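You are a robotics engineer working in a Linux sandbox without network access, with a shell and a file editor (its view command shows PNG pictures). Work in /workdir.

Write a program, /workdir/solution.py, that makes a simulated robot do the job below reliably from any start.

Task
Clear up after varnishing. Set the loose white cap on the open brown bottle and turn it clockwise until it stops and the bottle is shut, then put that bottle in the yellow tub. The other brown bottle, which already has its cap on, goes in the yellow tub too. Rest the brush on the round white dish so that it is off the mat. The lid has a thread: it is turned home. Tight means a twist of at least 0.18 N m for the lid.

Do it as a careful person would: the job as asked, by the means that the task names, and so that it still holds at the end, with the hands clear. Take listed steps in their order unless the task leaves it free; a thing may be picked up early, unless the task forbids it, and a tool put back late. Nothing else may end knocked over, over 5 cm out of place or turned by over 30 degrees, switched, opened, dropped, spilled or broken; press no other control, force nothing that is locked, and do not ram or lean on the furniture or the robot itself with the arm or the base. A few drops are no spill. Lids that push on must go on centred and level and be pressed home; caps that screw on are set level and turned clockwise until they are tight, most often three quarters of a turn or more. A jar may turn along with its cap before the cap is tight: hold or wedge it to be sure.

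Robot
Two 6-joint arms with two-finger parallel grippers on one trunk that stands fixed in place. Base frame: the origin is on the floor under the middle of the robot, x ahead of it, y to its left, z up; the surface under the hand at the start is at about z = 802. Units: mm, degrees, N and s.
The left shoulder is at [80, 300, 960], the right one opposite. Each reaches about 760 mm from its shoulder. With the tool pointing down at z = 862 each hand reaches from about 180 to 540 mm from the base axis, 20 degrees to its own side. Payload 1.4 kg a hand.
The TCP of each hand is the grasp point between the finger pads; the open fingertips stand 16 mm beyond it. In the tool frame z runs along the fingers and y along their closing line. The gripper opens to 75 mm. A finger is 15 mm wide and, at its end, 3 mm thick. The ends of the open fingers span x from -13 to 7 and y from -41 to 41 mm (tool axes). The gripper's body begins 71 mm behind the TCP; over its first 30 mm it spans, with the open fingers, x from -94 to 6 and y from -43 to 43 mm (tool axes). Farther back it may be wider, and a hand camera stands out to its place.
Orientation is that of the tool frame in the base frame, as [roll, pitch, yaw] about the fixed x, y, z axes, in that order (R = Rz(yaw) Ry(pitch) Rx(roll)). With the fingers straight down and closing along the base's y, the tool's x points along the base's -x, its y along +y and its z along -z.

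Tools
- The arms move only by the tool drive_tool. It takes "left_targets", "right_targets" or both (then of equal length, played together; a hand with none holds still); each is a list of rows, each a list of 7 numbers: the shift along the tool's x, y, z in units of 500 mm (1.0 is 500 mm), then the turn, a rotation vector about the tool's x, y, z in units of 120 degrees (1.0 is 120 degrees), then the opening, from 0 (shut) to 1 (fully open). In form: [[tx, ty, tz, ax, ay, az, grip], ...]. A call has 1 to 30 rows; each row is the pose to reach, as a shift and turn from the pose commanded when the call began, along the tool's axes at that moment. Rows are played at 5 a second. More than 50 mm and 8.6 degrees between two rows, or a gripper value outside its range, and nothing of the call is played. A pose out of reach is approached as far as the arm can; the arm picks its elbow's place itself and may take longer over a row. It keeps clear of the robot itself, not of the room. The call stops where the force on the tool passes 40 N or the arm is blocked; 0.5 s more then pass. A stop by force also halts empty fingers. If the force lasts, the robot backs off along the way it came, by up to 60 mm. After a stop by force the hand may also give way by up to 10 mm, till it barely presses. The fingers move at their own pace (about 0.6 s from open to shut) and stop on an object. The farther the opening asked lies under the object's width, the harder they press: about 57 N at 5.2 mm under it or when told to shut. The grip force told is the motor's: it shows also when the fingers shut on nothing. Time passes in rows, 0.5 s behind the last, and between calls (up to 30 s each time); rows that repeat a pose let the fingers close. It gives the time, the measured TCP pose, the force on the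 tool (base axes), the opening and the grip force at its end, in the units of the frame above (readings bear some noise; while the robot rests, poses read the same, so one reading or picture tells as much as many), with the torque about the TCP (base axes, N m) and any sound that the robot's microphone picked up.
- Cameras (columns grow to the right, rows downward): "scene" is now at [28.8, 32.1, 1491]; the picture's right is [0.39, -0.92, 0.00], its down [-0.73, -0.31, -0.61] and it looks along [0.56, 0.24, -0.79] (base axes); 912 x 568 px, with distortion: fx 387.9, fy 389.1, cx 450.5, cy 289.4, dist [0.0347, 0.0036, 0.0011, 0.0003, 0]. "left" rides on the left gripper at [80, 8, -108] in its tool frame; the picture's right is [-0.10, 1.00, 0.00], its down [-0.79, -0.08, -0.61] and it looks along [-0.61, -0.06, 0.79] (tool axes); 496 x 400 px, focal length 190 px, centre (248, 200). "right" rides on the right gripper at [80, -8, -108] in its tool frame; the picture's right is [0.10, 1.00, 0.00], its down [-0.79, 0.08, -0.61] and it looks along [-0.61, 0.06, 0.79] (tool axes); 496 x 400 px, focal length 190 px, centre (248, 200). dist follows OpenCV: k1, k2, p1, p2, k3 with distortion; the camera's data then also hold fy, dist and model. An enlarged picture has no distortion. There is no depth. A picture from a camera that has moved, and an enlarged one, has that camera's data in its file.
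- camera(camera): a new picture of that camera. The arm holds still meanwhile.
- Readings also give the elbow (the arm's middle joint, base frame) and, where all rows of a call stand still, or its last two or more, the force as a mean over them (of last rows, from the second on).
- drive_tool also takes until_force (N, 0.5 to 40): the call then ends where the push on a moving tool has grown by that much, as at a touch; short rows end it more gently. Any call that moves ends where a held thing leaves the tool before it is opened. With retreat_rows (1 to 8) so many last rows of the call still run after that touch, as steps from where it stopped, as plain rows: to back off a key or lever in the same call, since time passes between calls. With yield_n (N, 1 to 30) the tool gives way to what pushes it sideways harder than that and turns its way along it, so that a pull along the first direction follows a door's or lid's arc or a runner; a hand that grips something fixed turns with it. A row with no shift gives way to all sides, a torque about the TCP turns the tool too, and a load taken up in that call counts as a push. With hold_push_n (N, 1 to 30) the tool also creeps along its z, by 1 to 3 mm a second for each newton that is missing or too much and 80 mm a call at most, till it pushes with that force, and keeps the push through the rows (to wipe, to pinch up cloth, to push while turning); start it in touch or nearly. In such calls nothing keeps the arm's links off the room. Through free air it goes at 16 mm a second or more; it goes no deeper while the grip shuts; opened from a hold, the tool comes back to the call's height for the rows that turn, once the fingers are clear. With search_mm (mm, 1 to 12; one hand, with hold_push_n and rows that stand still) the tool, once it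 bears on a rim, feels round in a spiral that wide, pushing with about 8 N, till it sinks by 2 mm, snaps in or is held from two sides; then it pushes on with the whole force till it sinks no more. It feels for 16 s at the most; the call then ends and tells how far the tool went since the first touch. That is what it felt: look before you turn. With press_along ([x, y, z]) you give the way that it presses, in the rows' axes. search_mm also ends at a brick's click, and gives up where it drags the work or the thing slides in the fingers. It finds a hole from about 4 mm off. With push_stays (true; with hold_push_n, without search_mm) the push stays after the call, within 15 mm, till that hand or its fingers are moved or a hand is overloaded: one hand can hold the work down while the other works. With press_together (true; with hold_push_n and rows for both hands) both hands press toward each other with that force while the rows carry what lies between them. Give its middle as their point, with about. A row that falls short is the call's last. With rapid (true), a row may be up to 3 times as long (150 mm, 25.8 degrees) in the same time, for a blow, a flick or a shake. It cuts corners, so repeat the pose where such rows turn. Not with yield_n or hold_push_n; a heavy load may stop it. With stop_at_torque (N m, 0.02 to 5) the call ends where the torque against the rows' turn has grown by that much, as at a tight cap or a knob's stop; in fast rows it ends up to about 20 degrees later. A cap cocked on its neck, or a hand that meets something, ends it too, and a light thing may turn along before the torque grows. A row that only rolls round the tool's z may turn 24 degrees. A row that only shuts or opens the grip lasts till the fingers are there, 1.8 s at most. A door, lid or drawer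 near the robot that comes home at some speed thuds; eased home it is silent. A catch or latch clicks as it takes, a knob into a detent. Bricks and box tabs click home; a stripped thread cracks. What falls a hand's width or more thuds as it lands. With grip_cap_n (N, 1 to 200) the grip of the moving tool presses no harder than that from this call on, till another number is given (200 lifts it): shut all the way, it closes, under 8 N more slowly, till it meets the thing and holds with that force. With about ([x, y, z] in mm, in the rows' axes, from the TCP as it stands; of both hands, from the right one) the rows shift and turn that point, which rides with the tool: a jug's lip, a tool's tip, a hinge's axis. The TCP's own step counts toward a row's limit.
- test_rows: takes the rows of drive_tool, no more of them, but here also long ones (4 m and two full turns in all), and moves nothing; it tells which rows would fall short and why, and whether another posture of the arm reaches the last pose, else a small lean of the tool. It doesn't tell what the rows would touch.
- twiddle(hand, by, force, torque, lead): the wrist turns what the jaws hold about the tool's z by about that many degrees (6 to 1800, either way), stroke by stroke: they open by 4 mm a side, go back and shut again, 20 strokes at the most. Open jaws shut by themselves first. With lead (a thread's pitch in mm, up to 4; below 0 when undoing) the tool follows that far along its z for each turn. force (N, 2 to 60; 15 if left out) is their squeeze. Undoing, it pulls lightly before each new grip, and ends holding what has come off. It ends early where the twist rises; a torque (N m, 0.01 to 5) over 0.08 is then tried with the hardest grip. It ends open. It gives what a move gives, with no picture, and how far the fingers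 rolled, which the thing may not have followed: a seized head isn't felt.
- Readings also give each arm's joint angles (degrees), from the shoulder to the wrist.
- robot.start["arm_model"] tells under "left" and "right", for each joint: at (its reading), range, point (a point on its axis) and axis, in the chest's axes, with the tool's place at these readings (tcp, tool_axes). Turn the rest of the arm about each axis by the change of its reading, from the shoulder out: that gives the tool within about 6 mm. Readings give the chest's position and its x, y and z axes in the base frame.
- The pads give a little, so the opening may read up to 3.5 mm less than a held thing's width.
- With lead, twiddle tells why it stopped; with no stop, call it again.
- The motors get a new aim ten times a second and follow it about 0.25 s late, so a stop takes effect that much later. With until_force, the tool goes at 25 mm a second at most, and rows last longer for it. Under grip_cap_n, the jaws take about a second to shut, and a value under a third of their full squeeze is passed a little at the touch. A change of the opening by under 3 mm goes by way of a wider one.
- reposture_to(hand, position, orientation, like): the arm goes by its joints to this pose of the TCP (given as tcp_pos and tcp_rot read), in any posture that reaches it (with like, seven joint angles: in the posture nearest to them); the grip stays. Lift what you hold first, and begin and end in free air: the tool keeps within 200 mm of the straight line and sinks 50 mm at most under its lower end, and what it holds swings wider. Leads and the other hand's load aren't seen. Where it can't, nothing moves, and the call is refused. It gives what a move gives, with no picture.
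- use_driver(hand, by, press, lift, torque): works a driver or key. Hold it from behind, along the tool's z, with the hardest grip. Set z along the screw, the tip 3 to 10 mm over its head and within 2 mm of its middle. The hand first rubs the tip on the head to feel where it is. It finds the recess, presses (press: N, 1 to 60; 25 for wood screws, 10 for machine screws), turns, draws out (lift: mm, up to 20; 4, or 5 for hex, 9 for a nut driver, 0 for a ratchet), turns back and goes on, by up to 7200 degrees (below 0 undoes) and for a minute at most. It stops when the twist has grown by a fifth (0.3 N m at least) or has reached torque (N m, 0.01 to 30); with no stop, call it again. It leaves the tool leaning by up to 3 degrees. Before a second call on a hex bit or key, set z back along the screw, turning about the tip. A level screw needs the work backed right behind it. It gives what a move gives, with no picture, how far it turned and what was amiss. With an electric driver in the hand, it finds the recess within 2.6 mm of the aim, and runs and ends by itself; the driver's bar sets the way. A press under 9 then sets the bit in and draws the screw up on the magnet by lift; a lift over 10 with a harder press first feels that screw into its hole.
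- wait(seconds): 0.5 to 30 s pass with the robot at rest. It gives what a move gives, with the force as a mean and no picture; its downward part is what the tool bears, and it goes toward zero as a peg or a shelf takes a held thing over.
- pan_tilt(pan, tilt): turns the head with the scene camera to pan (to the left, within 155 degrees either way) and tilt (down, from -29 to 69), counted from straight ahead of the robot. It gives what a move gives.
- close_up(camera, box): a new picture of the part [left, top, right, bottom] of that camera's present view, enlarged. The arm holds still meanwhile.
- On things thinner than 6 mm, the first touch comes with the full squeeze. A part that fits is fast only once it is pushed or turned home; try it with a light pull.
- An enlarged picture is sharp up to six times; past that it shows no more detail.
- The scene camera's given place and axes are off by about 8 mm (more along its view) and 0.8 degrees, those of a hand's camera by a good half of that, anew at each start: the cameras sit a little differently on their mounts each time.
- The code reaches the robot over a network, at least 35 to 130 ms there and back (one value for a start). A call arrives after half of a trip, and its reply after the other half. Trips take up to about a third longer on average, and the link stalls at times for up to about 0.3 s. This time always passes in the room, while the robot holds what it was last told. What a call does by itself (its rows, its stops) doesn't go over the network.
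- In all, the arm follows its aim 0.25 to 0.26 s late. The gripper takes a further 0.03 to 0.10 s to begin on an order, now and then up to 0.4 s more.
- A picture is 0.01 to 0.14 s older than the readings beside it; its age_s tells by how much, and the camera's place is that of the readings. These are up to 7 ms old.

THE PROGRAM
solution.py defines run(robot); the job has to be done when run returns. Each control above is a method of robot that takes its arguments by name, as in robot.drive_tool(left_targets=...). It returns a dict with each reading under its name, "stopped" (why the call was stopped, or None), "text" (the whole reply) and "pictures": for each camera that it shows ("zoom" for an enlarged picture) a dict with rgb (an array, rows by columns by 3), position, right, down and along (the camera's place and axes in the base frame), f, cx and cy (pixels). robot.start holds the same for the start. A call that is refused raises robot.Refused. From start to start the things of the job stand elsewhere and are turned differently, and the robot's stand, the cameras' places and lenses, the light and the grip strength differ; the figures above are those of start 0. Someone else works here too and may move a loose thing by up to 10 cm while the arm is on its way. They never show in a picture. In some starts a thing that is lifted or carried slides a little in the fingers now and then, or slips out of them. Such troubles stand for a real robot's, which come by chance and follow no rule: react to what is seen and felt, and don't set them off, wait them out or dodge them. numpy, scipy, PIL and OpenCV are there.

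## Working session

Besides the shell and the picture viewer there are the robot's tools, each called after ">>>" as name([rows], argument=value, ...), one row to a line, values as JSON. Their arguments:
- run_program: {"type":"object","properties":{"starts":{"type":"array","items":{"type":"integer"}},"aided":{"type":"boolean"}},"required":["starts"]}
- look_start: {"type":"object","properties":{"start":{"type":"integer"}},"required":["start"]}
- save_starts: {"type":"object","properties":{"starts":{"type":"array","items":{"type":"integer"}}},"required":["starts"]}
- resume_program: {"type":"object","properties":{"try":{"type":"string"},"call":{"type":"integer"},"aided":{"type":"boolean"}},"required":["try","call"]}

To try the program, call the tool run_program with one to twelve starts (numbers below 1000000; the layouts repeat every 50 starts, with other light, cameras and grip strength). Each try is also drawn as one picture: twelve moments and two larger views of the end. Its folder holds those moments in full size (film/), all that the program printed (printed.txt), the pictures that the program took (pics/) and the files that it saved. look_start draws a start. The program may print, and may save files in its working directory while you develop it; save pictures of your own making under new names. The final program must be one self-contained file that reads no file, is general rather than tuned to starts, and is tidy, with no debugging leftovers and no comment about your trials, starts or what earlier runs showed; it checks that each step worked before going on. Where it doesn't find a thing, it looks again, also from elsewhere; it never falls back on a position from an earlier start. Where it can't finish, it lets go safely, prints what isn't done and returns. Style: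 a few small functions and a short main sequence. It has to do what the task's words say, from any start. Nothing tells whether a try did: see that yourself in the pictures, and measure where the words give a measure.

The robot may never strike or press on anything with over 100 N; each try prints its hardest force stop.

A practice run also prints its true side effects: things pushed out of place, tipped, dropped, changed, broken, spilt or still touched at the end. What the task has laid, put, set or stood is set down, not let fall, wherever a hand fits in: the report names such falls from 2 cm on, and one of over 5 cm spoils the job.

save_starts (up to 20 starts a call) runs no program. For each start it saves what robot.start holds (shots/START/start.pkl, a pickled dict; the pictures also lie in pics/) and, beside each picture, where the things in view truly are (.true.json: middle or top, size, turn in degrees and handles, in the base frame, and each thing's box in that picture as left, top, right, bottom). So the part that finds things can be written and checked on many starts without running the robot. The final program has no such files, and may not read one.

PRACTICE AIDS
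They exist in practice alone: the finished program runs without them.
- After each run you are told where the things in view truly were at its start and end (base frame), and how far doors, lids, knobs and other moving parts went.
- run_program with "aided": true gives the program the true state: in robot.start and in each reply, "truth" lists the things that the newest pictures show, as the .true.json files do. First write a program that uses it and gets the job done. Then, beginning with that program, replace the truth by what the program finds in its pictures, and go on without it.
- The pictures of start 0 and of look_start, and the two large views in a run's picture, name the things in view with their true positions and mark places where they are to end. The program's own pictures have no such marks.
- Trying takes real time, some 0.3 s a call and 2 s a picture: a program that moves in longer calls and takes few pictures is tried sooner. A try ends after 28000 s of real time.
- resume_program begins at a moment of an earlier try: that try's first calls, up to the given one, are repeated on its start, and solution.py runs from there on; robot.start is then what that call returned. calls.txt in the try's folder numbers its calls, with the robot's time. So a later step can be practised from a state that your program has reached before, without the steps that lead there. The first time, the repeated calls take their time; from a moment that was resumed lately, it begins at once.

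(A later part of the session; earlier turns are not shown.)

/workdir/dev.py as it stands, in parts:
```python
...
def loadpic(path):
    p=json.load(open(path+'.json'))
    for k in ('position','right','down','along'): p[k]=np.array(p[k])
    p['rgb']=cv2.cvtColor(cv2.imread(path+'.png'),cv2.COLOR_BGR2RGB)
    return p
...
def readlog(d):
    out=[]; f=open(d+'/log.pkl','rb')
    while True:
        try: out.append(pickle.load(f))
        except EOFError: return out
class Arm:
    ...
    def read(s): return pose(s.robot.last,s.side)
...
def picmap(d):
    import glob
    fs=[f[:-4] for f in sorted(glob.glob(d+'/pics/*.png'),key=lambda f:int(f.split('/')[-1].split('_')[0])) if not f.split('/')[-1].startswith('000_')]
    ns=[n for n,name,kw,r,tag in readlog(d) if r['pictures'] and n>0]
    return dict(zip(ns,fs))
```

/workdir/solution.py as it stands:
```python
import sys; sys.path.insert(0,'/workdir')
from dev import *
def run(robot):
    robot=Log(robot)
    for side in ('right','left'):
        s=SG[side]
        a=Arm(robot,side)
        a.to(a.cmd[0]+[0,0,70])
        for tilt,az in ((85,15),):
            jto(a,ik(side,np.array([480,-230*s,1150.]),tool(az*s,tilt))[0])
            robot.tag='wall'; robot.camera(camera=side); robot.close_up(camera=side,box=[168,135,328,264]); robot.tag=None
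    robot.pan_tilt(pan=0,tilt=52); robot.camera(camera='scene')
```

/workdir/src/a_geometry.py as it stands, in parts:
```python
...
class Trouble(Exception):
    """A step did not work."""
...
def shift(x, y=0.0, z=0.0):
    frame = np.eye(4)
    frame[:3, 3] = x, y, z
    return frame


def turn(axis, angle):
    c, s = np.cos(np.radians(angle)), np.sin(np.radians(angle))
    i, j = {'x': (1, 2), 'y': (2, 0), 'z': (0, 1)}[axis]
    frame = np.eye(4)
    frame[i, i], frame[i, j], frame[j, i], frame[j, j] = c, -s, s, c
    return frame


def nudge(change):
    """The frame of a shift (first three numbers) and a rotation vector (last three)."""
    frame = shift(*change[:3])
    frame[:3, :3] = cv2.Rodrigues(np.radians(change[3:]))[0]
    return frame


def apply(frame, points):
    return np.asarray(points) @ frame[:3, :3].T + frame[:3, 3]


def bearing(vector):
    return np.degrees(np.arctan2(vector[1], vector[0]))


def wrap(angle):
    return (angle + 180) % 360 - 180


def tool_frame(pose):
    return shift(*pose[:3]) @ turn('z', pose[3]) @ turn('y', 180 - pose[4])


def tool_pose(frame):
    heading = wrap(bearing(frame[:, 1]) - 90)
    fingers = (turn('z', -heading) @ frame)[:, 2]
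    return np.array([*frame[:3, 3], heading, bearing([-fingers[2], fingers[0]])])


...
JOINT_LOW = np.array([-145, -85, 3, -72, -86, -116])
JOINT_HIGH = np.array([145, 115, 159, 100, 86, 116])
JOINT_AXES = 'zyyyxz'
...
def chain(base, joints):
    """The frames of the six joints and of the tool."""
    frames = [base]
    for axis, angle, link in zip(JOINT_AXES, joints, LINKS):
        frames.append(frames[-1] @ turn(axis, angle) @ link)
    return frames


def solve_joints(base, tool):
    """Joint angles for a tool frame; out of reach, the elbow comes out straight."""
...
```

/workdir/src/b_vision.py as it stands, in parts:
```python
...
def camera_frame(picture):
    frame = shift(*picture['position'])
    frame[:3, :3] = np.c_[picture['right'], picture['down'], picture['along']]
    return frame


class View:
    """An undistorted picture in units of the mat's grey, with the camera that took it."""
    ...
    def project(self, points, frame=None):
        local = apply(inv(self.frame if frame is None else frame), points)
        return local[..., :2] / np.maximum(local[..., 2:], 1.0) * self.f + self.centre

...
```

View /workdir/v/tips.png

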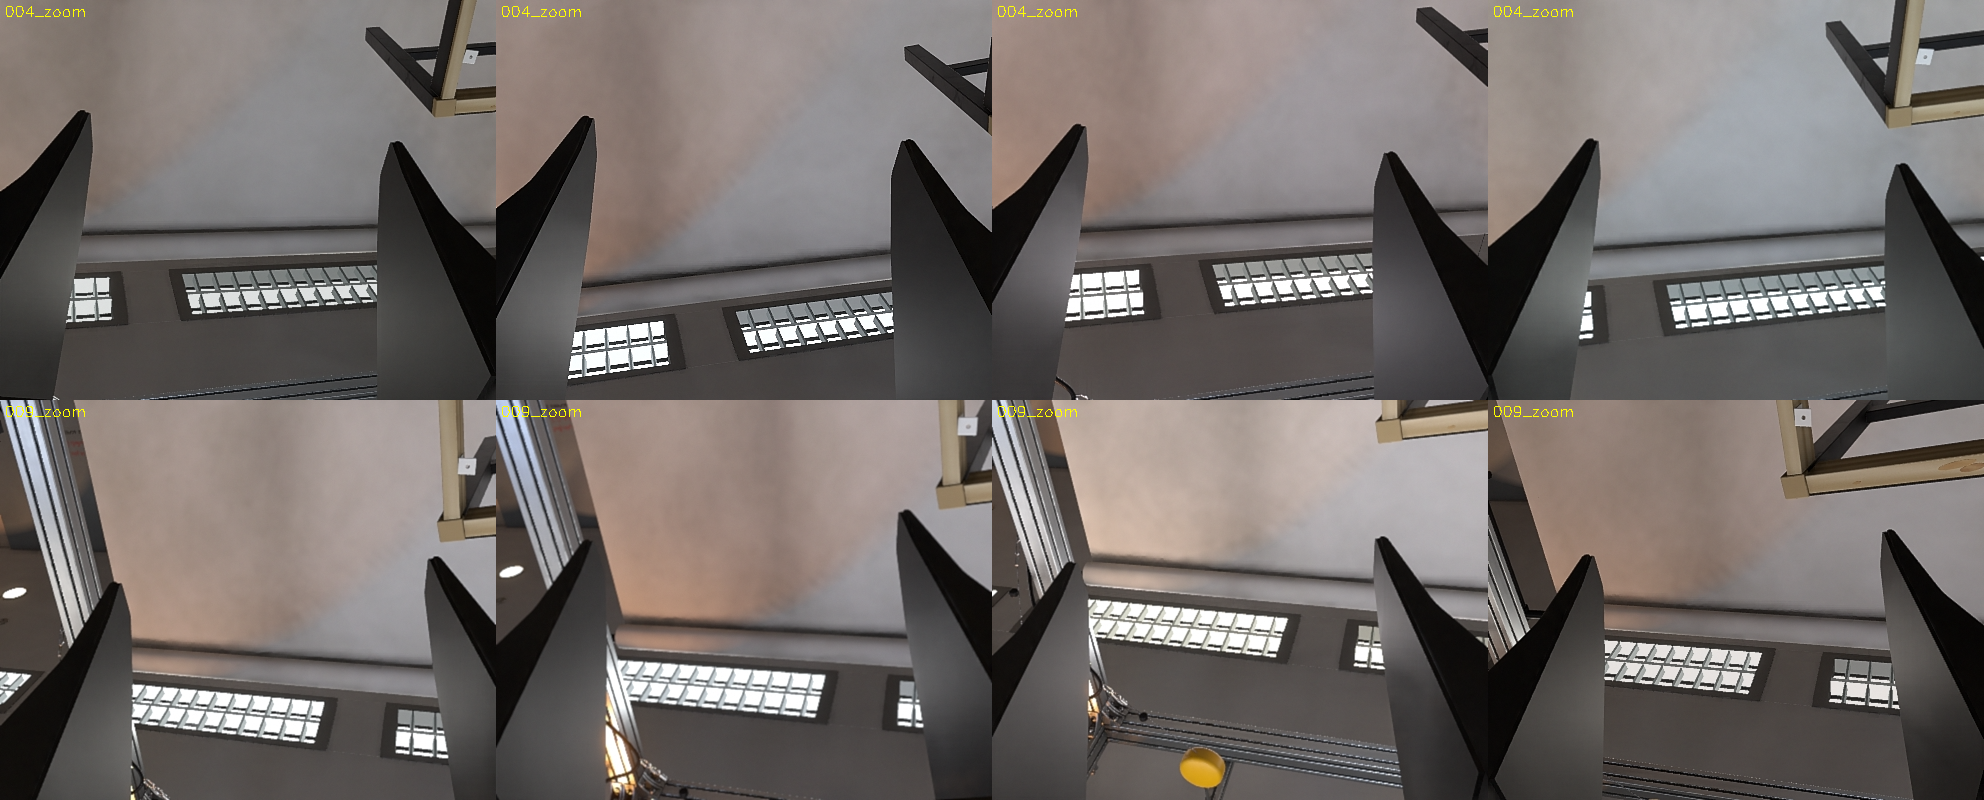

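View /workdir/v/tips2.png

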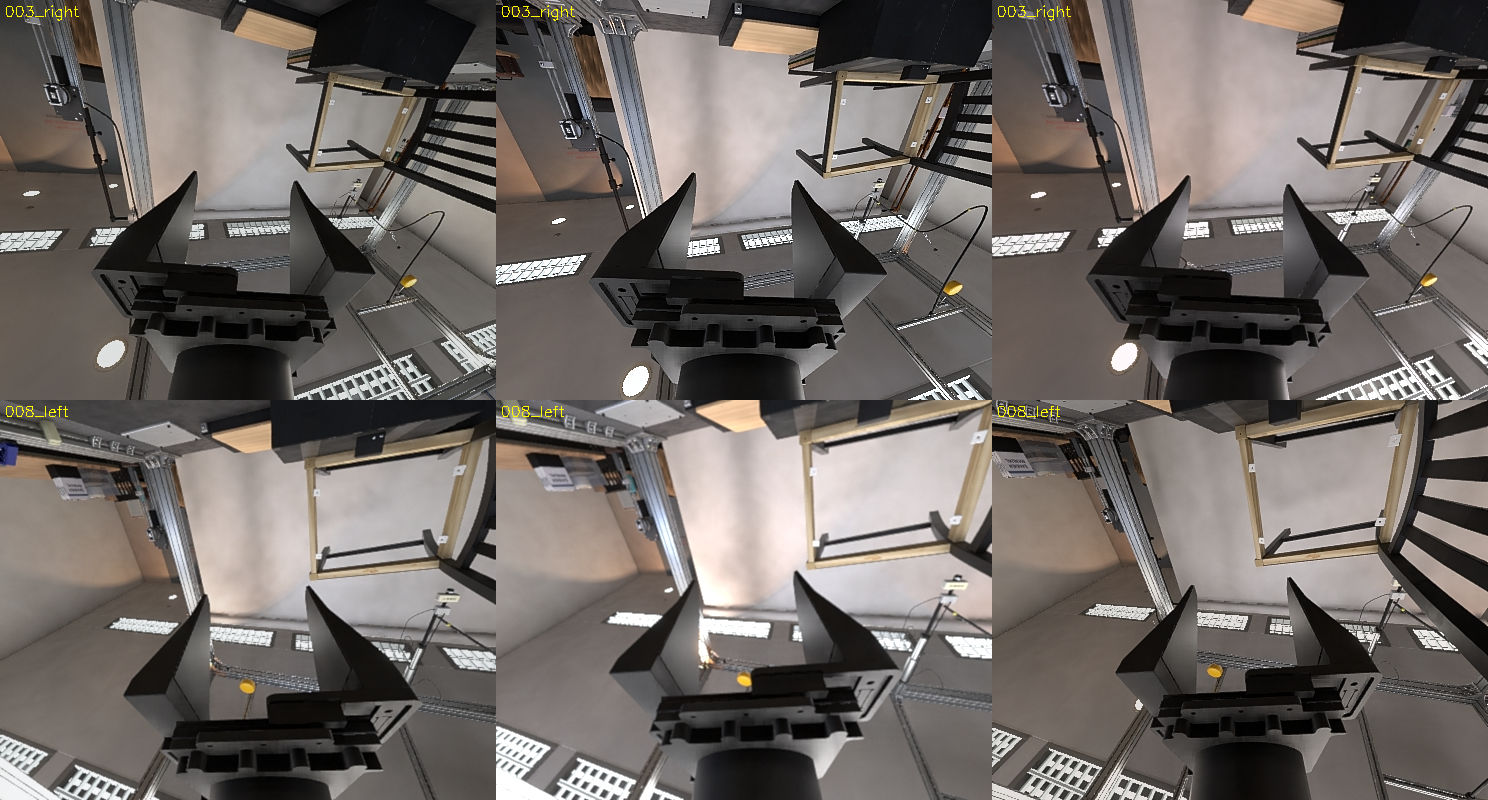

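```bash
cd /workdir && cat > t11.py <<'E'
exec(open('src/a_geometry.py').read()+open('src/b_vision.py').read())
import dev,glob
np.set_printoptions(precision=2,suppress=True,linewidth=200)
def rf(p,r):
    f=shift(*p); f[:3,:3]=Rotation.from_euler('xyz',r,degrees=True).as_matrix(); return f
A=[]
for d in sorted(glob.glob('runs/006_*')):
    L=dev.readlog(d); pm=dev.picmap(d); last=None
    for n,name,kw,r,tag in L:
        if 'left_tcp_pos' in r: last=r
        if name=='close_up':
            side=kw['camera']; p=dev.loadpic(pm[n]); T=rf(last[side+'_tcp_pos'],last[side+'_tcp_rot']); C=inv(T)@camera_frame(p)
            g=cv2.GaussianBlur(p['rgb'].astype(np.float32).mean(2),(0,0),0.7)
            dark=(g<0.5*np.median(g[:150,150:350])).astype(np.uint8)
            dark=cv2.morphologyEx(dark,cv2.MORPH_OPEN,np.ones((3,3)))
            _,lab=cv2.connectedComponents(dark)
            out=[]
            for sg in (-1,1):
                loc=apply(inv(C),[12,sg*50,-30]); px=(loc[:2]/loc[2]*p['f']+[p['cx'],p['cy']]).astype(int).clip(0,[495,399])
                rows,cols=np.nonzero(lab==lab[px[1],px[0]])
                top=rows.min(); tip=np.array([cols[rows<top+3].mean()+.5,top])
                ray=C[:3,:3]@np.r_[(tip-[p['cx'],p['cy']])/p['f'],1]
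                X=C[:3,3]+ray*(16-C[2,3])/ray[2]; out.append(X)
            out=np.array(out); print(d,side,last[side+'_finger_gap'],out.ravel(),'mid',out.mean(0),'sep',out[1]-out[0])
E
python3 t11.py
```

```text
runs/006_start14 right 75.2 [37.6  -4.19 16.   37.6  -4.19 16.  ] mid [37.6  -4.19 16.  ] sep [0. 0. 0.]
runs/006_start14 left 74.8 [ 43.22 -43.2   16.    12.36  39.9   16.  ] mid [27.79 -1.65 16.  ] sep [-30.86  83.11  -0.  ]
runs/006_start19 right 74.8 [  4.47 -39.45  16.     4.47 -39.45  16.  ] mid [  4.47 -39.45  16.  ] sep [0. 0. 0.]
runs/006_start19 left 75.0 [ 39.01 -35.07  16.    38.16   2.66  16.  ] mid [ 38.58 -16.2   16.  ] sep [-0.85 37.74  0.  ]
runs/006_start2 right 75.1 [  8.18 -41.03  16.     6.96  35.59  16.  ] mid [ 7.57 -2.72 16.  ] sep [-1.23 76.61  0.  ]
runs/006_start2 left 75.1 [ 42.32 -48.6   16.    38.99   4.9   16.  ] mid [ 40.66 -21.85  16.  ] sep [-3.33 53.5   0.  ]
runs/006_start20 right 75.2 [ 35.09 -34.95  16.   -10.2   54.91  16.  ] mid [12.44  9.98 16.  ] sep [-45.3   89.86   0.  ]
runs/006_start20 left 75.0 [ 39.56 -38.28  16.    38.83  -0.75  16.  ] mid [ 39.19 -19.51  16.  ] sep [-0.73 37.53  0.  ]
runs/006_start34 right 75.0 [39.16 -4.55 16.    2.53 41.9  16.  ] mid [20.84 18.67 16.  ] sep [-36.63  46.45   0.  ]
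runs/006_start34 left 75.0 [ 28.47 -50.29  16.    39.58  -7.66  16.  ] mid [ 34.03 -28.97  16.  ] sep [11.1  42.63  0.  ]
runs/006_start7 right 75.3 [  7.18 -39.48  16.     8.11  39.74  16.  ] mid [ 7.64  0.13 16.  ] sep [ 0.93 79.22  0.  ]
runs/006_start7 left 75.0 [ 23.92 -54.44  16.     8.9   39.23  16.  ] mid [16.41 -7.61 16.  ] sep [-15.02  93.68   0.  ]
```

```bash
cd /workdir && cat > t11.py <<'E'
exec(open('src/a_geometry.py').read()+open('src/b_vision.py').read())
import dev,glob,sys
np.set_printoptions(precision=2,suppress=True,linewidth=200)
def rf(p,r):
    f=shift(*p); f[:3,:3]=Rotation.from_euler('xyz',r,degrees=True).as_matrix(); return f
A=[];ims=[]
for d in sorted(glob.glob('runs/006_*')):
    L=dev.readlog(d); pm=dev.picmap(d); last=None
    for n,name,kw,r,tag in L:
        if 'left_tcp_pos' in r: last=r
        if name=='close_up':
            side=kw['camera']; p=dev.loadpic(pm[n]); T=rf(last[side+'_tcp_pos'],last[side+'_tcp_rot']); C=inv(T)@camera_frame(p)
            g=cv2.GaussianBlur(p['rgb'].astype(np.float32).mean(2),(0,0),0.7)
            out=[]
            for sg in (-1,1):
                loc=apply(inv(C),[7,sg*39,16]); px=(loc[:2]/loc[2]*p['f']+[p['cx'],p['cy']]).astype(int)
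                x0,y0=px-[45,45]
                w=g[y0:y0+110,x0:x0+90]
                dark=(w<w.min()+0.3*(np.median(w[:40])-w.min())).astype(np.uint8)
                dark=cv2.morphologyEx(dark,cv2.MORPH_OPEN,np.ones((3,3)))
                _,lab,st,_=cv2.connectedComponentsWithStats(dark)
                rows,cols=np.nonzero(lab==1+st[1:,4].argmax())
                top=rows.min(); tip=np.array([cols[rows<top+3].mean()+.5+x0,top+y0])
                im=cv2.resize(p['rgb'][y0:y0+110,x0:x0+90,::-1],None,fx=3,fy=3); cv2.circle(im,tuple(((tip-[x0,y0])*3).astype(int)),2,(0,0,255),-1); ims.append(im)
                ray=C[:3,:3]@np.r_[(tip-[p['cx'],p['cy']])/p['f'],1]
                X=C[:3,3]+ray*(16-C[2,3])/ray[2]; out.append(X)
            out=np.array(out); print(d,side,last[side+'_finger_gap'],out.ravel(),'mid',out.mean(0),'sep',out[1]-out[0])
cv2.imwrite('v/t.png',np.vstack([np.hstack(ims[i:i+8]) for i in range(0,24,8)]))
E
python3 t11.py
```

```text
runs/006_start14 right 75.2 [  3.42 -39.11  16.    20.    45.29  16.  ] mid [11.71  3.09 16.  ] sep [16.59 84.4   0.  ]
runs/006_start14 left 74.8 [ 12.16 -34.57  16.    12.36  39.91  16.  ] mid [12.26  2.67 16.  ] sep [ 0.2  74.48  0.  ]
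runs/006_start19 right 74.8 [  4.18 -39.55  16.     3.95  38.21  16.  ] mid [ 4.06 -0.67 16.  ] sep [-0.23 77.76  0.  ]
runs/006_start19 left 75.0 [ -2.16 -36.6   16.    -2.65  41.66  16.  ] mid [-2.4   2.53 16.  ] sep [-0.5  78.26  0.  ]
runs/006_start2 right 75.1 [  7.92 -40.96  16.     6.68  35.73  16.  ] mid [ 7.3  -2.62 16.  ] sep [-1.24 76.69  0.  ]
runs/006_start2 left 75.1 [ 16.56 -36.26  16.    -4.63  46.76  16.  ] mid [ 5.97  5.25 16.  ] sep [-21.19  83.02   0.  ]
runs/006_start20 right 75.2 [ 13.53 -38.74  16.    19.78  41.04  16.  ] mid [16.65  1.15 16.  ] sep [ 6.25 79.78  0.  ]
runs/006_start20 left 75.0 [  2.06 -42.83  16.     1.72  34.9   16.  ] mid [ 1.89 -3.96 16.  ] sep [-0.34 77.72  0.  ]
runs/006_start34 right 75.0 [  2.04 -35.77  16.     2.23  41.92  16.  ] mid [ 2.13  3.08 16.  ] sep [ 0.19 77.7   0.  ]
runs/006_start34 left 75.0 [  3.21 -37.33  16.     3.06  38.35  16.  ] mid [ 3.13  0.51 16.  ] sep [-0.14 75.68  0.  ]
runs/006_start7 right 75.3 [  7.18 -39.45  16.     8.12  39.83  16.  ] mid [ 7.65  0.19 16.  ] sep [ 0.93 79.28  0.  ]
runs/006_start7 left 75.0 [  8.48 -37.9   16.     8.63  39.2   16.  ] mid [ 8.55  0.65 16.  ] sep [ 0.15 77.11  0.  ]
```

View /workdir/v/t.png

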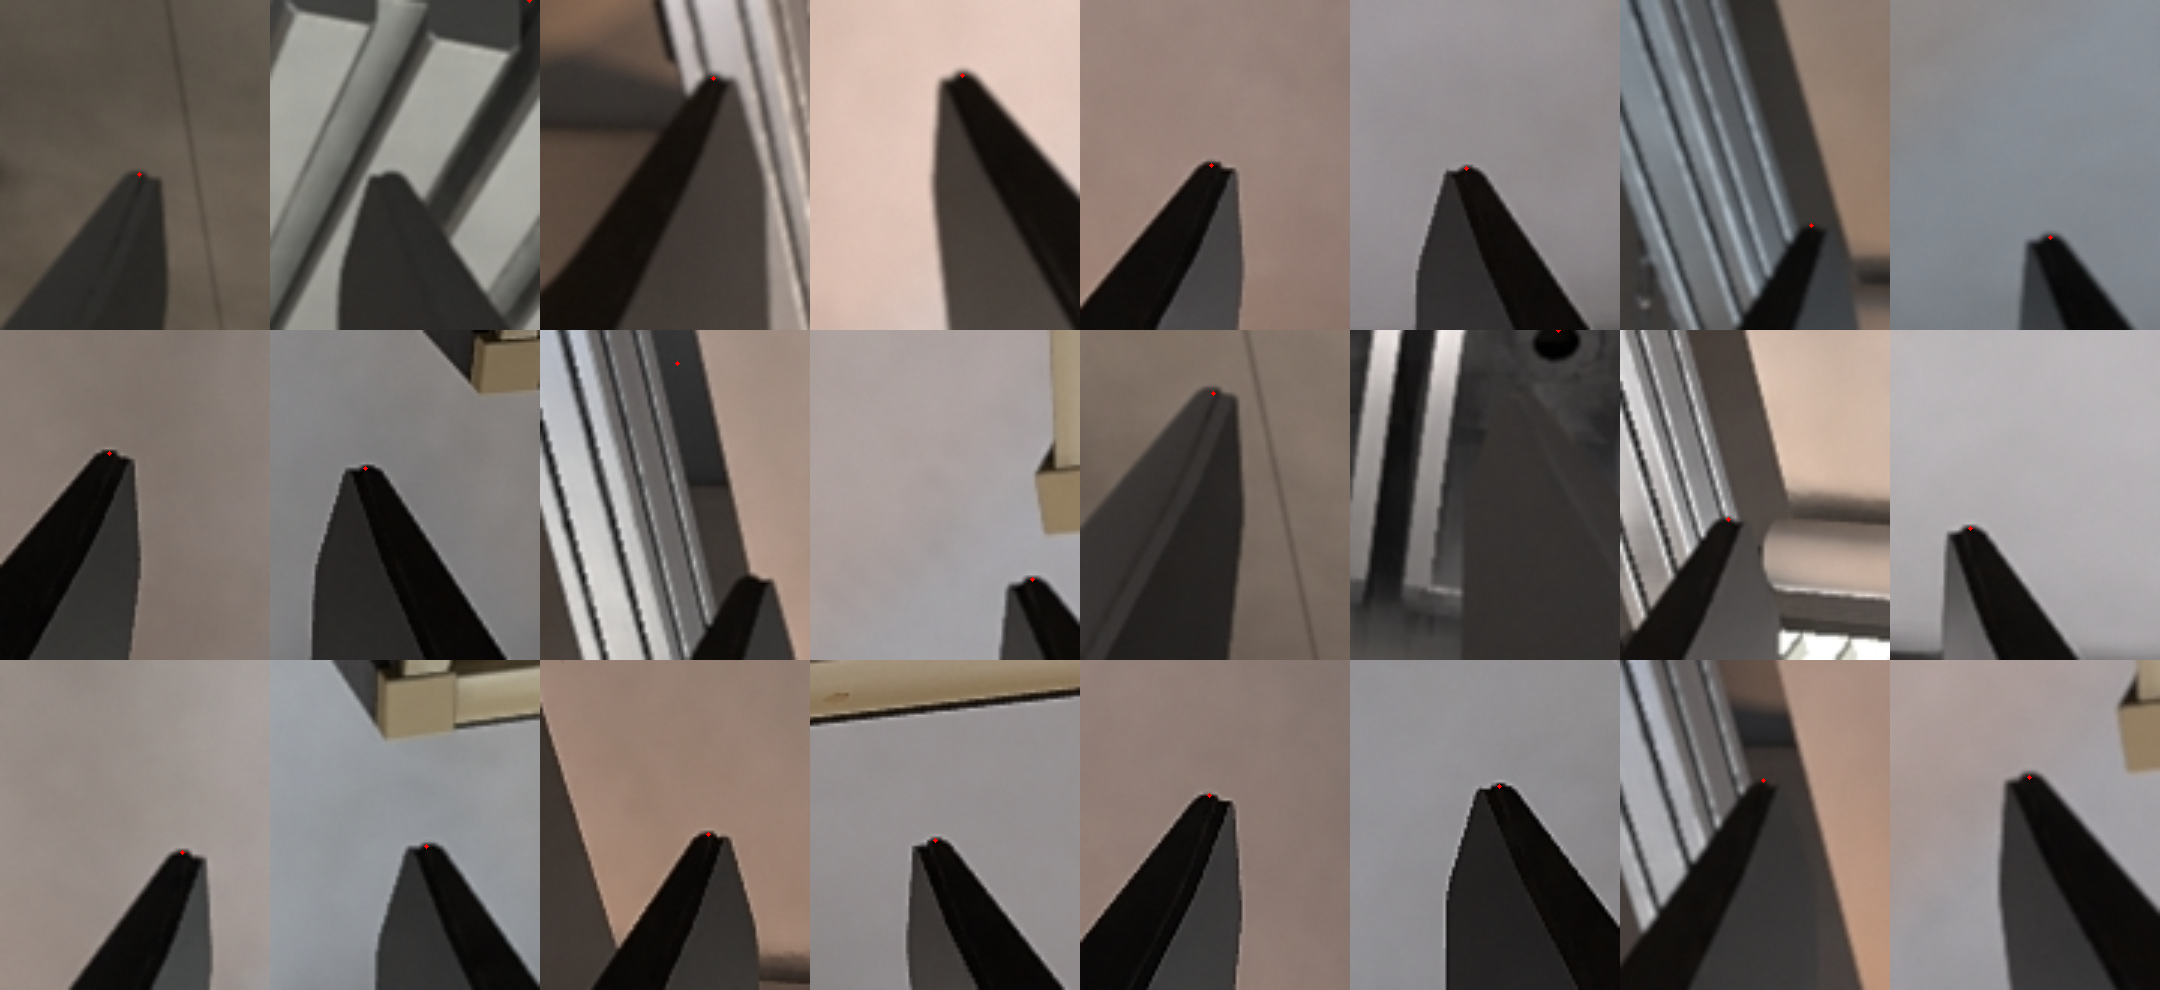

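```bash
cd /workdir && cat > src/c_robot.py <<'E'
# ---------------------------------------------------------------- what is known, and how well

class Belief:
    """A joint estimate (mean and covariance) of the robot's own errors and of the things' places."""

    def __init__(self):
        self.slots, self.mean, self.cov = {}, np.zeros(0), np.zeros((0, 0))

    def __getitem__(self, name):
        return self.mean[self.slots[name]]

    def assume(self, name, values, doubt):
        if name not in self.slots:
            self.slots[name] = len(self.mean) + np.arange(len(doubt))
            self.mean, self.cov = np.pad(self.mean, (0, len(doubt))), np.pad(self.cov, (0, len(doubt)))
        slots = self.slots[name]
        self.mean[slots] = values
        self.cov[slots] = self.cov[:, slots] = 0
        self.cov[slots, slots] = np.square(doubt)

    def learn(self, names, misfit, limit=30):
        """Adjust the named estimates till misfit() is least, unless that would be too great a surprise."""
        def errors(change):
            self.mean = before + gain @ change
            return np.r_[misfit(), change]

        before, slots = self.mean, np.concatenate([self.slots[name] for name in names])
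        gain = self.cov[:, slots] @ inv(np.linalg.cholesky(self.cov[np.ix_(slots, slots)])).T
        fit = least_squares(errors, np.zeros(len(slots)), method='lm', max_nfev=200)
        if 2 * fit.cost > limit:
            self.mean = before
            return False
        self.mean = before + gain @ fit.x
        self.cov = self.cov + gain @ (inv(fit.jac.T @ fit.jac) - np.eye(len(slots))) @ gain.T
        return True


# ---------------------------------------------------------------- the robot

class Eye:
    """A camera whose given place is corrected by what has been learnt of its errors."""

    def __init__(self, cell, name):
        self.cell, self.name = cell, name

    def look(self):
        return View(self.cell.call('camera', camera=self.name)['pictures'][self.name], self)

    def zoom(self, view, points, room=1.5):
        """An enlarged picture of the points, which the plain view shows."""
        pixels = view.project(points)
        half = np.clip((room * np.ptp(pixels, axis=0) / view.size).max(), 1 / 6, 0.8) * view.size / 2
        centre = np.clip((pixels.min(0) + pixels.max(0)) / 2, half, view.size - half)
        box = np.round(np.r_[centre - half, centre + half]).astype(int).tolist()
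        return View(self.cell.call('close_up', camera=self.name, box=box)['pictures']['zoom'], self)


class Head(Eye):
    def __init__(self, cell):
        super().__init__(cell, 'scene')
        cell.belief.assume('scene', 0, [8, 6, 6, 0.6, 0.6, 0.6])

    def true_frame(self, given):
        pan, tilt = self.cell.now['head pan, tilt']
        mount = shift(*given[:3, 3]) @ turn('z', pan) @ turn('y', tilt)
        return mount @ nudge(self.cell.belief['scene']) @ inv(mount) @ given


FRICTION = np.array([0.2, 0.75, 0.5, 0.33, 0.18, 0.33])
STIFFNESS = np.radians([80, 80, 80, 10, 10, 10])
SAG = np.array([0.0, 0.5, 0.8])
HAND_CAMERA = shift(80, 0, -108)


class Arm(Eye):
    """An arm that is told true poses: it allows for its joints' offsets, sag and friction."""

    def __init__(self, cell, side):
        super().__init__(cell, side)
        self.sign = 1 if side == 'left' else -1
        self.base = shift(60, 300 * self.sign, 960)
        self.sent, self.opening = self.read_frame(), 1.0
        self.lags = np.array([-FRICTION, FRICTION])
        cell.belief.assume(side, 0, [0.5, 1.5, 1.5, 2, 2, 2.3, 0.3, 0.4, 0.3, 4, 4, 4, 0.4, 0.4, 0.4])

    def read(self, what):
        return np.array(self.cell.now[f'{self.name}_{what}'])

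    def read_frame(self):
        frame = shift(*self.read('tcp_pos'))
        frame[:3, :3] = Rotation.from_euler('xyz', self.read('tcp_rot'), degrees=True).as_matrix()
        return frame

    def joints(self):
        return solve_joints(self.base, self.read_frame())

    def joint_errors(self, joints):
        errors = self.cell.belief[self.name]
        return errors[:6] + np.r_[0, (SAG + errors[6:9]) * np.sin(np.radians(np.cumsum(joints[1:4]))), 0, 0]

    def frame(self):
        """Where the tool truly is."""
        joints = self.joints()
        return chain(self.base, joints + self.joint_errors(joints))[-1]

    def pose(self):
        return tool_pose(self.frame())

    def true_frame(self, given):
        mount = HAND_CAMERA @ nudge(self.cell.belief[self.name][9:]) @ inv(HAND_CAMERA)
        return self.frame() @ mount @ inv(self.read_frame()) @ given

    def joints_for(self, frame):
        """The joint readings at which the tool truly has that frame."""
        joints = solve_joints(self.base, frame)
        return joints - self.joint_errors(joints - self.joint_errors(joints))

    def polar(self, pose):
        """A pose as [radius, swing, z, heading against the swing, tilt] about the shoulder."""
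        away = pose[:2] - self.base[:2, 3]
        return np.array([norm(away), bearing(away), pose[2], wrap(pose[3] - bearing(away)), pose[4]])

    def unpolar(self, polar):
        place = apply(self.base @ turn('z', polar[1]), [polar[0], 0, 0])
        return np.array([*place[:2], polar[2], polar[1] + polar[3], polar[4]])

    def give(self, joints, force):
        """How far the aim must lie beyond these joint angles for the tool to push with that force."""
        frames = chain(self.base, joints)
        torques = [frame[:3, 'xyz'.index(axis)] @ np.cross(frames[-1][:3, 3] - frame[:3, 3], force) / 1000
                   for axis, frame in zip(JOINT_AXES, frames)]
        return torques / STIFFNESS

    def play(self, aims, step, **options):
        """Drive through these joint aims, gently at both ends, by up to step mm a row; return why it stopped."""
        aims = np.array([solve_joints(self.base, self.sent), *np.clip(aims, JOINT_LOW, JOINT_HIGH)])
        frames = [chain(self.base, aim)[-1] for aim in aims]
        moves = [as_change(inv(a) @ b) for a, b in zip(frames, frames[1:])]
        way = np.cumsum([0] + [max(norm(m[:3]) / step, norm(m[3:]) / min(7, step), 1e-6) for m in moves])
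        times = np.linspace(0, 1, int(way[-1] * 1.3) + 2)[1:]
        marks = (times - 0.3 * np.sin(2 * np.pi * times) / (2 * np.pi)) * way[-1]
        frames = [chain(self.base, aim)[-1] for aim in np.transpose([np.interp(marks, way, a) for a in aims.T])]
        for first in range(0, len(frames), 20):
            stopped = self.send(frames[first:first + 20], **options)
            if stopped:
                return stopped

    def send(self, frames, **options):
        rows = [[*(as_change(inv(self.sent) @ f) / np.repeat([500, 120], 3)).tolist(), self.opening] for f in frames]
        stopped = self.cell.call('drive_tool', **{self.name + '_targets': rows}, **options)['stopped']
        self.sent = self.read_frame() if stopped else frames[-1]
        return stopped

    def aims(self, poses):
        """Joint aims on the way through these poses, each ahead of its joint by what friction holds back."""
        corners = [self.polar(np.asarray(pose, float)) for pose in (self.pose(), *poses)]
        way = [self.unpolar(p) for a, b in zip(corners, corners[1:]) for p in np.linspace(a, b, 13)[1:]]
        joints = np.array([self.joints()] + [self.joints_for(tool_frame(pose)) for pose in way])
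        aims, slack = [], np.zeros(6)
        for before, after in zip(joints, joints[1:]):
            slack = np.clip(slack + (after - before) / 0.06, -1, 1)
            aims.append(after + self.lags.mean(0) + slack * np.diff(self.lags, axis=0)[0] / 2)
        return np.array(aims)

    def go(self, *poses, step=40, **options):
        stopped = self.play(self.aims(poses), step, **options)
        if stopped:
            raise Trouble(f'the {self.name} arm was stopped: {stopped}')

    def settle(self, pose, within=0.6):
        """Creep up to the pose, learning how far each joint lags behind its aim."""
        goal = self.joints_for(tool_frame(pose))
        for _ in range(6):
            miss = as_change(inv(self.frame()) @ tool_frame(pose))
            if norm(miss[:3]) < within and norm(miss[3:]) < within:
                return
            left = goal - self.joints()
            moving, way = np.abs(left) > 0.03, (left > 0).astype(int)
            aim = goal + np.where(moving, self.lags[way, range(6)], self.lags.mean(0))
            self.play([aim], 15)
            lags = np.clip(aim - self.joints(), -3 * FRICTION, 3 * FRICTION)
            self.lags[way[moving], moving] = lags[moving]

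    def grip(self, gap, **options):
        """Open or shut the fingers to that gap and return the gap that they keep."""
        self.opening = gap / 75
        self.send([self.sent] * 2, **options)
        return float(self.read('finger_gap'))


class Cell:
    """The robot, its latest readings and the frames of the things."""

    def __init__(self, robot):
        self.robot, self.now, self.belief, self.things = robot, robot.start, Belief(), {}
        self.head, self.arms = Head(self), [Arm(self, 'right'), Arm(self, 'left')]

    def call(self, tool, **arguments):
        reply = getattr(self.robot, tool)(**arguments)
        if 'head pan, tilt' in reply:
            self.now = reply
        return reply
E
python3 - <<'E'
s=open('/workdir/src/a_geometry.py').read()
s=s.replace('''def apply(frame, points):''','''def as_change(frame):
    return np.r_[frame[:3, 3], Rotation.from_matrix(frame[:3, :3]).as_rotvec(degrees=True)]


def apply(frame, points):''')
open('/workdir/src/a_geometry.py','w').write(s)
E
python3 -c "
from dev import *
for n,name,kw,r,tag in readlog('runs/005_start2')[:60]: print(n,name,tag,{k:v for k,v in kw.items() if 'targets' not in k},list(r.keys()) if n in(3,) else '', 'head pan, tilt' in r)
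"; cat runs/005_start2/solution.py
```

```text
0 start None {}  True
1 reposture_to None {'hand': 'right', 'position': [400, -300, 980], 'orientation': [180, 0, 180]}  True
2 drive_tool None {}  True
3 wait None {'seconds': 0.5} ['stopped', 'text', 'clock', 'left_tcp_pos', 'left_tcp_rot', 'left_wrist_force', 'left_mean force', 'left_wrist_torque', 'left_finger_gap', 'left_gripper_force', 'left_joint angles', 'left_elbow', 'right_tcp_pos', 'right_tcp_rot', 'right_wrist_force', 'right_mean force', 'right_wrist_torque', 'right_finger_gap', 'right_gripper_force', 'right_joint angles', 'right_elbow', 'chest position', 'chest axes', 'head pan, tilt', 'truth', 'pictures'] True
4 camera cal {'camera': 'right'}  False
5 drive_tool None {}  True
6 wait None {'seconds': 0.5}  True
7 camera cal {'camera': 'right'}  False
8 drive_tool None {}  True
9 wait None {'seconds': 0.5}  True
10 camera cal {'camera': 'right'}  False
11 drive_tool None {}  True
12 wait None {'seconds': 0.5}  True
13 camera cal {'camera': 'right'}  False
14 drive_tool None {}  True
15 wait None {'seconds': 0.5}  True
16 camera cal {'camera': 'right'}  False
17 drive_tool None {}  True
18 wait None {'seconds': 0.5}  True
19 camera cal {'camera': 'right'}  False
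20 drive_tool None {}  True
21 wait None {'seconds': 0.5}  True
22 camera cal {'camera': 'right'}  False
23 drive_tool None {}  True
24 wait None {'seconds': 0.5}  True
25 camera cal {'camera': 'right'}  False
26 drive_tool None {}  True
27 wait None {'seconds': 0.5}  True
28 camera cal {'camera': 'right'}  False
29 drive_tool None {}  True
30 wait None {'seconds': 0.5}  True
31 camera cal {'camera': 'right'}  False
32 drive_tool None {}  True
33 wait None {'seconds': 0.5}  True
34 camera cal {'camera': 'right'}  False
35 drive_tool None {}  True
36 wait None {'seconds': 0.5}  True
37 camera cal {'camera': 'right'}  False
38 drive_tool None {}  True
39 wait None {'seconds': 0.5}  True
40 camera cal {'camera': 'right'}  False
41 drive_tool None {}  True
42 wait None {'seconds': 0.5}  True
43 camera cal {'camera': 'right'}  False
44 drive_tool None {}  True
45 wait None {'seconds': 0.5}  True
46 camera cal {'camera': 'right'}  False
47 drive_tool None {}  True
48 wait None {'seconds': 0.5}  True
49 camera cal {'camera': 'right'}  False
50 drive_tool None {}  True
51 wait None {'seconds': 0.5}  True
52 camera cal {'camera': 'right'}  False
53 drive_tool None {}  True
54 wait None {'seconds': 0.5}  True
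55 camera cal {'camera': 'right'}  False
56 drive_tool None {}  True
57 wait None {'seconds': 0.5}  True
58 camera cal {'camera': 'right'}  False
59 drive_tool None {}  True
import sys; sys.path.insert(0,'/workdir')
from dev import *
def run(robot):
    robot=Log(robot); T=names(robot.start['truth'])
    rng=np.random.default_rng(1)
    for side in ('right','left'):
        s=SG[side]
        a=Arm(robot,side)
        robot.reposture_to(hand=side,position=[400,-300*s,980],orientation=[180,0,180]); a.cmd=(np.array([400,-300*s,980.]),DOWN)
        k=0
        while k<(36 if side=='right' else 14):
            p=np.array([rng.uniform(400,720),rng.uniform(-200,80) if s>0 else rng.uniform(-50,250),rng.uniform(950,1020)])
            rad=np.degrees(np.arctan2(p[1]+300*s,p[0]-60))
            R=tool(rad+rng.uniform(-80,80),rng.uniform(-10,60))
            if not okq(side,p,R): continue
            c=nomcam(side,p,R); vis=[]
            for n in ('open','shut','cap','tub','dish'):
                X=np.array(T[n]['centre']); u=proj(c,X)[0]
                if (X-c['position'])@c['along']>50 and 35<u[0]<460 and 30<u[1]<370 and not (u[1]>165 and abs(u[0]-240)<60+(u[1]-165)*0.8): vis.append(n)
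            if len(vis)<3: continue
            k+=1
            jto(a,ik(side,p,R)[0],grip=0.0)
            robot.wait(seconds=0.5)
            robot.tag='cal'; robot.camera(camera=side); robot.tag=None
        jto(a,ik(side,np.array([380,-330*s,980.]),tool(0,10))[0])
    sc=robot.start['pictures']['scene']
    for n,w in (('open',25),('shut',25),('cap',25),('tub',50),('dish',35),('brush',55)):
        u=proj(sc,np.array(T[n]['centre']))[0]
        robot.tag=n; robot.close_up(camera='scene',box=[int(u[0]-w*1.6),int(u[1]-w-8),int(u[0]+w*1.6),int(u[1]+w)])
```

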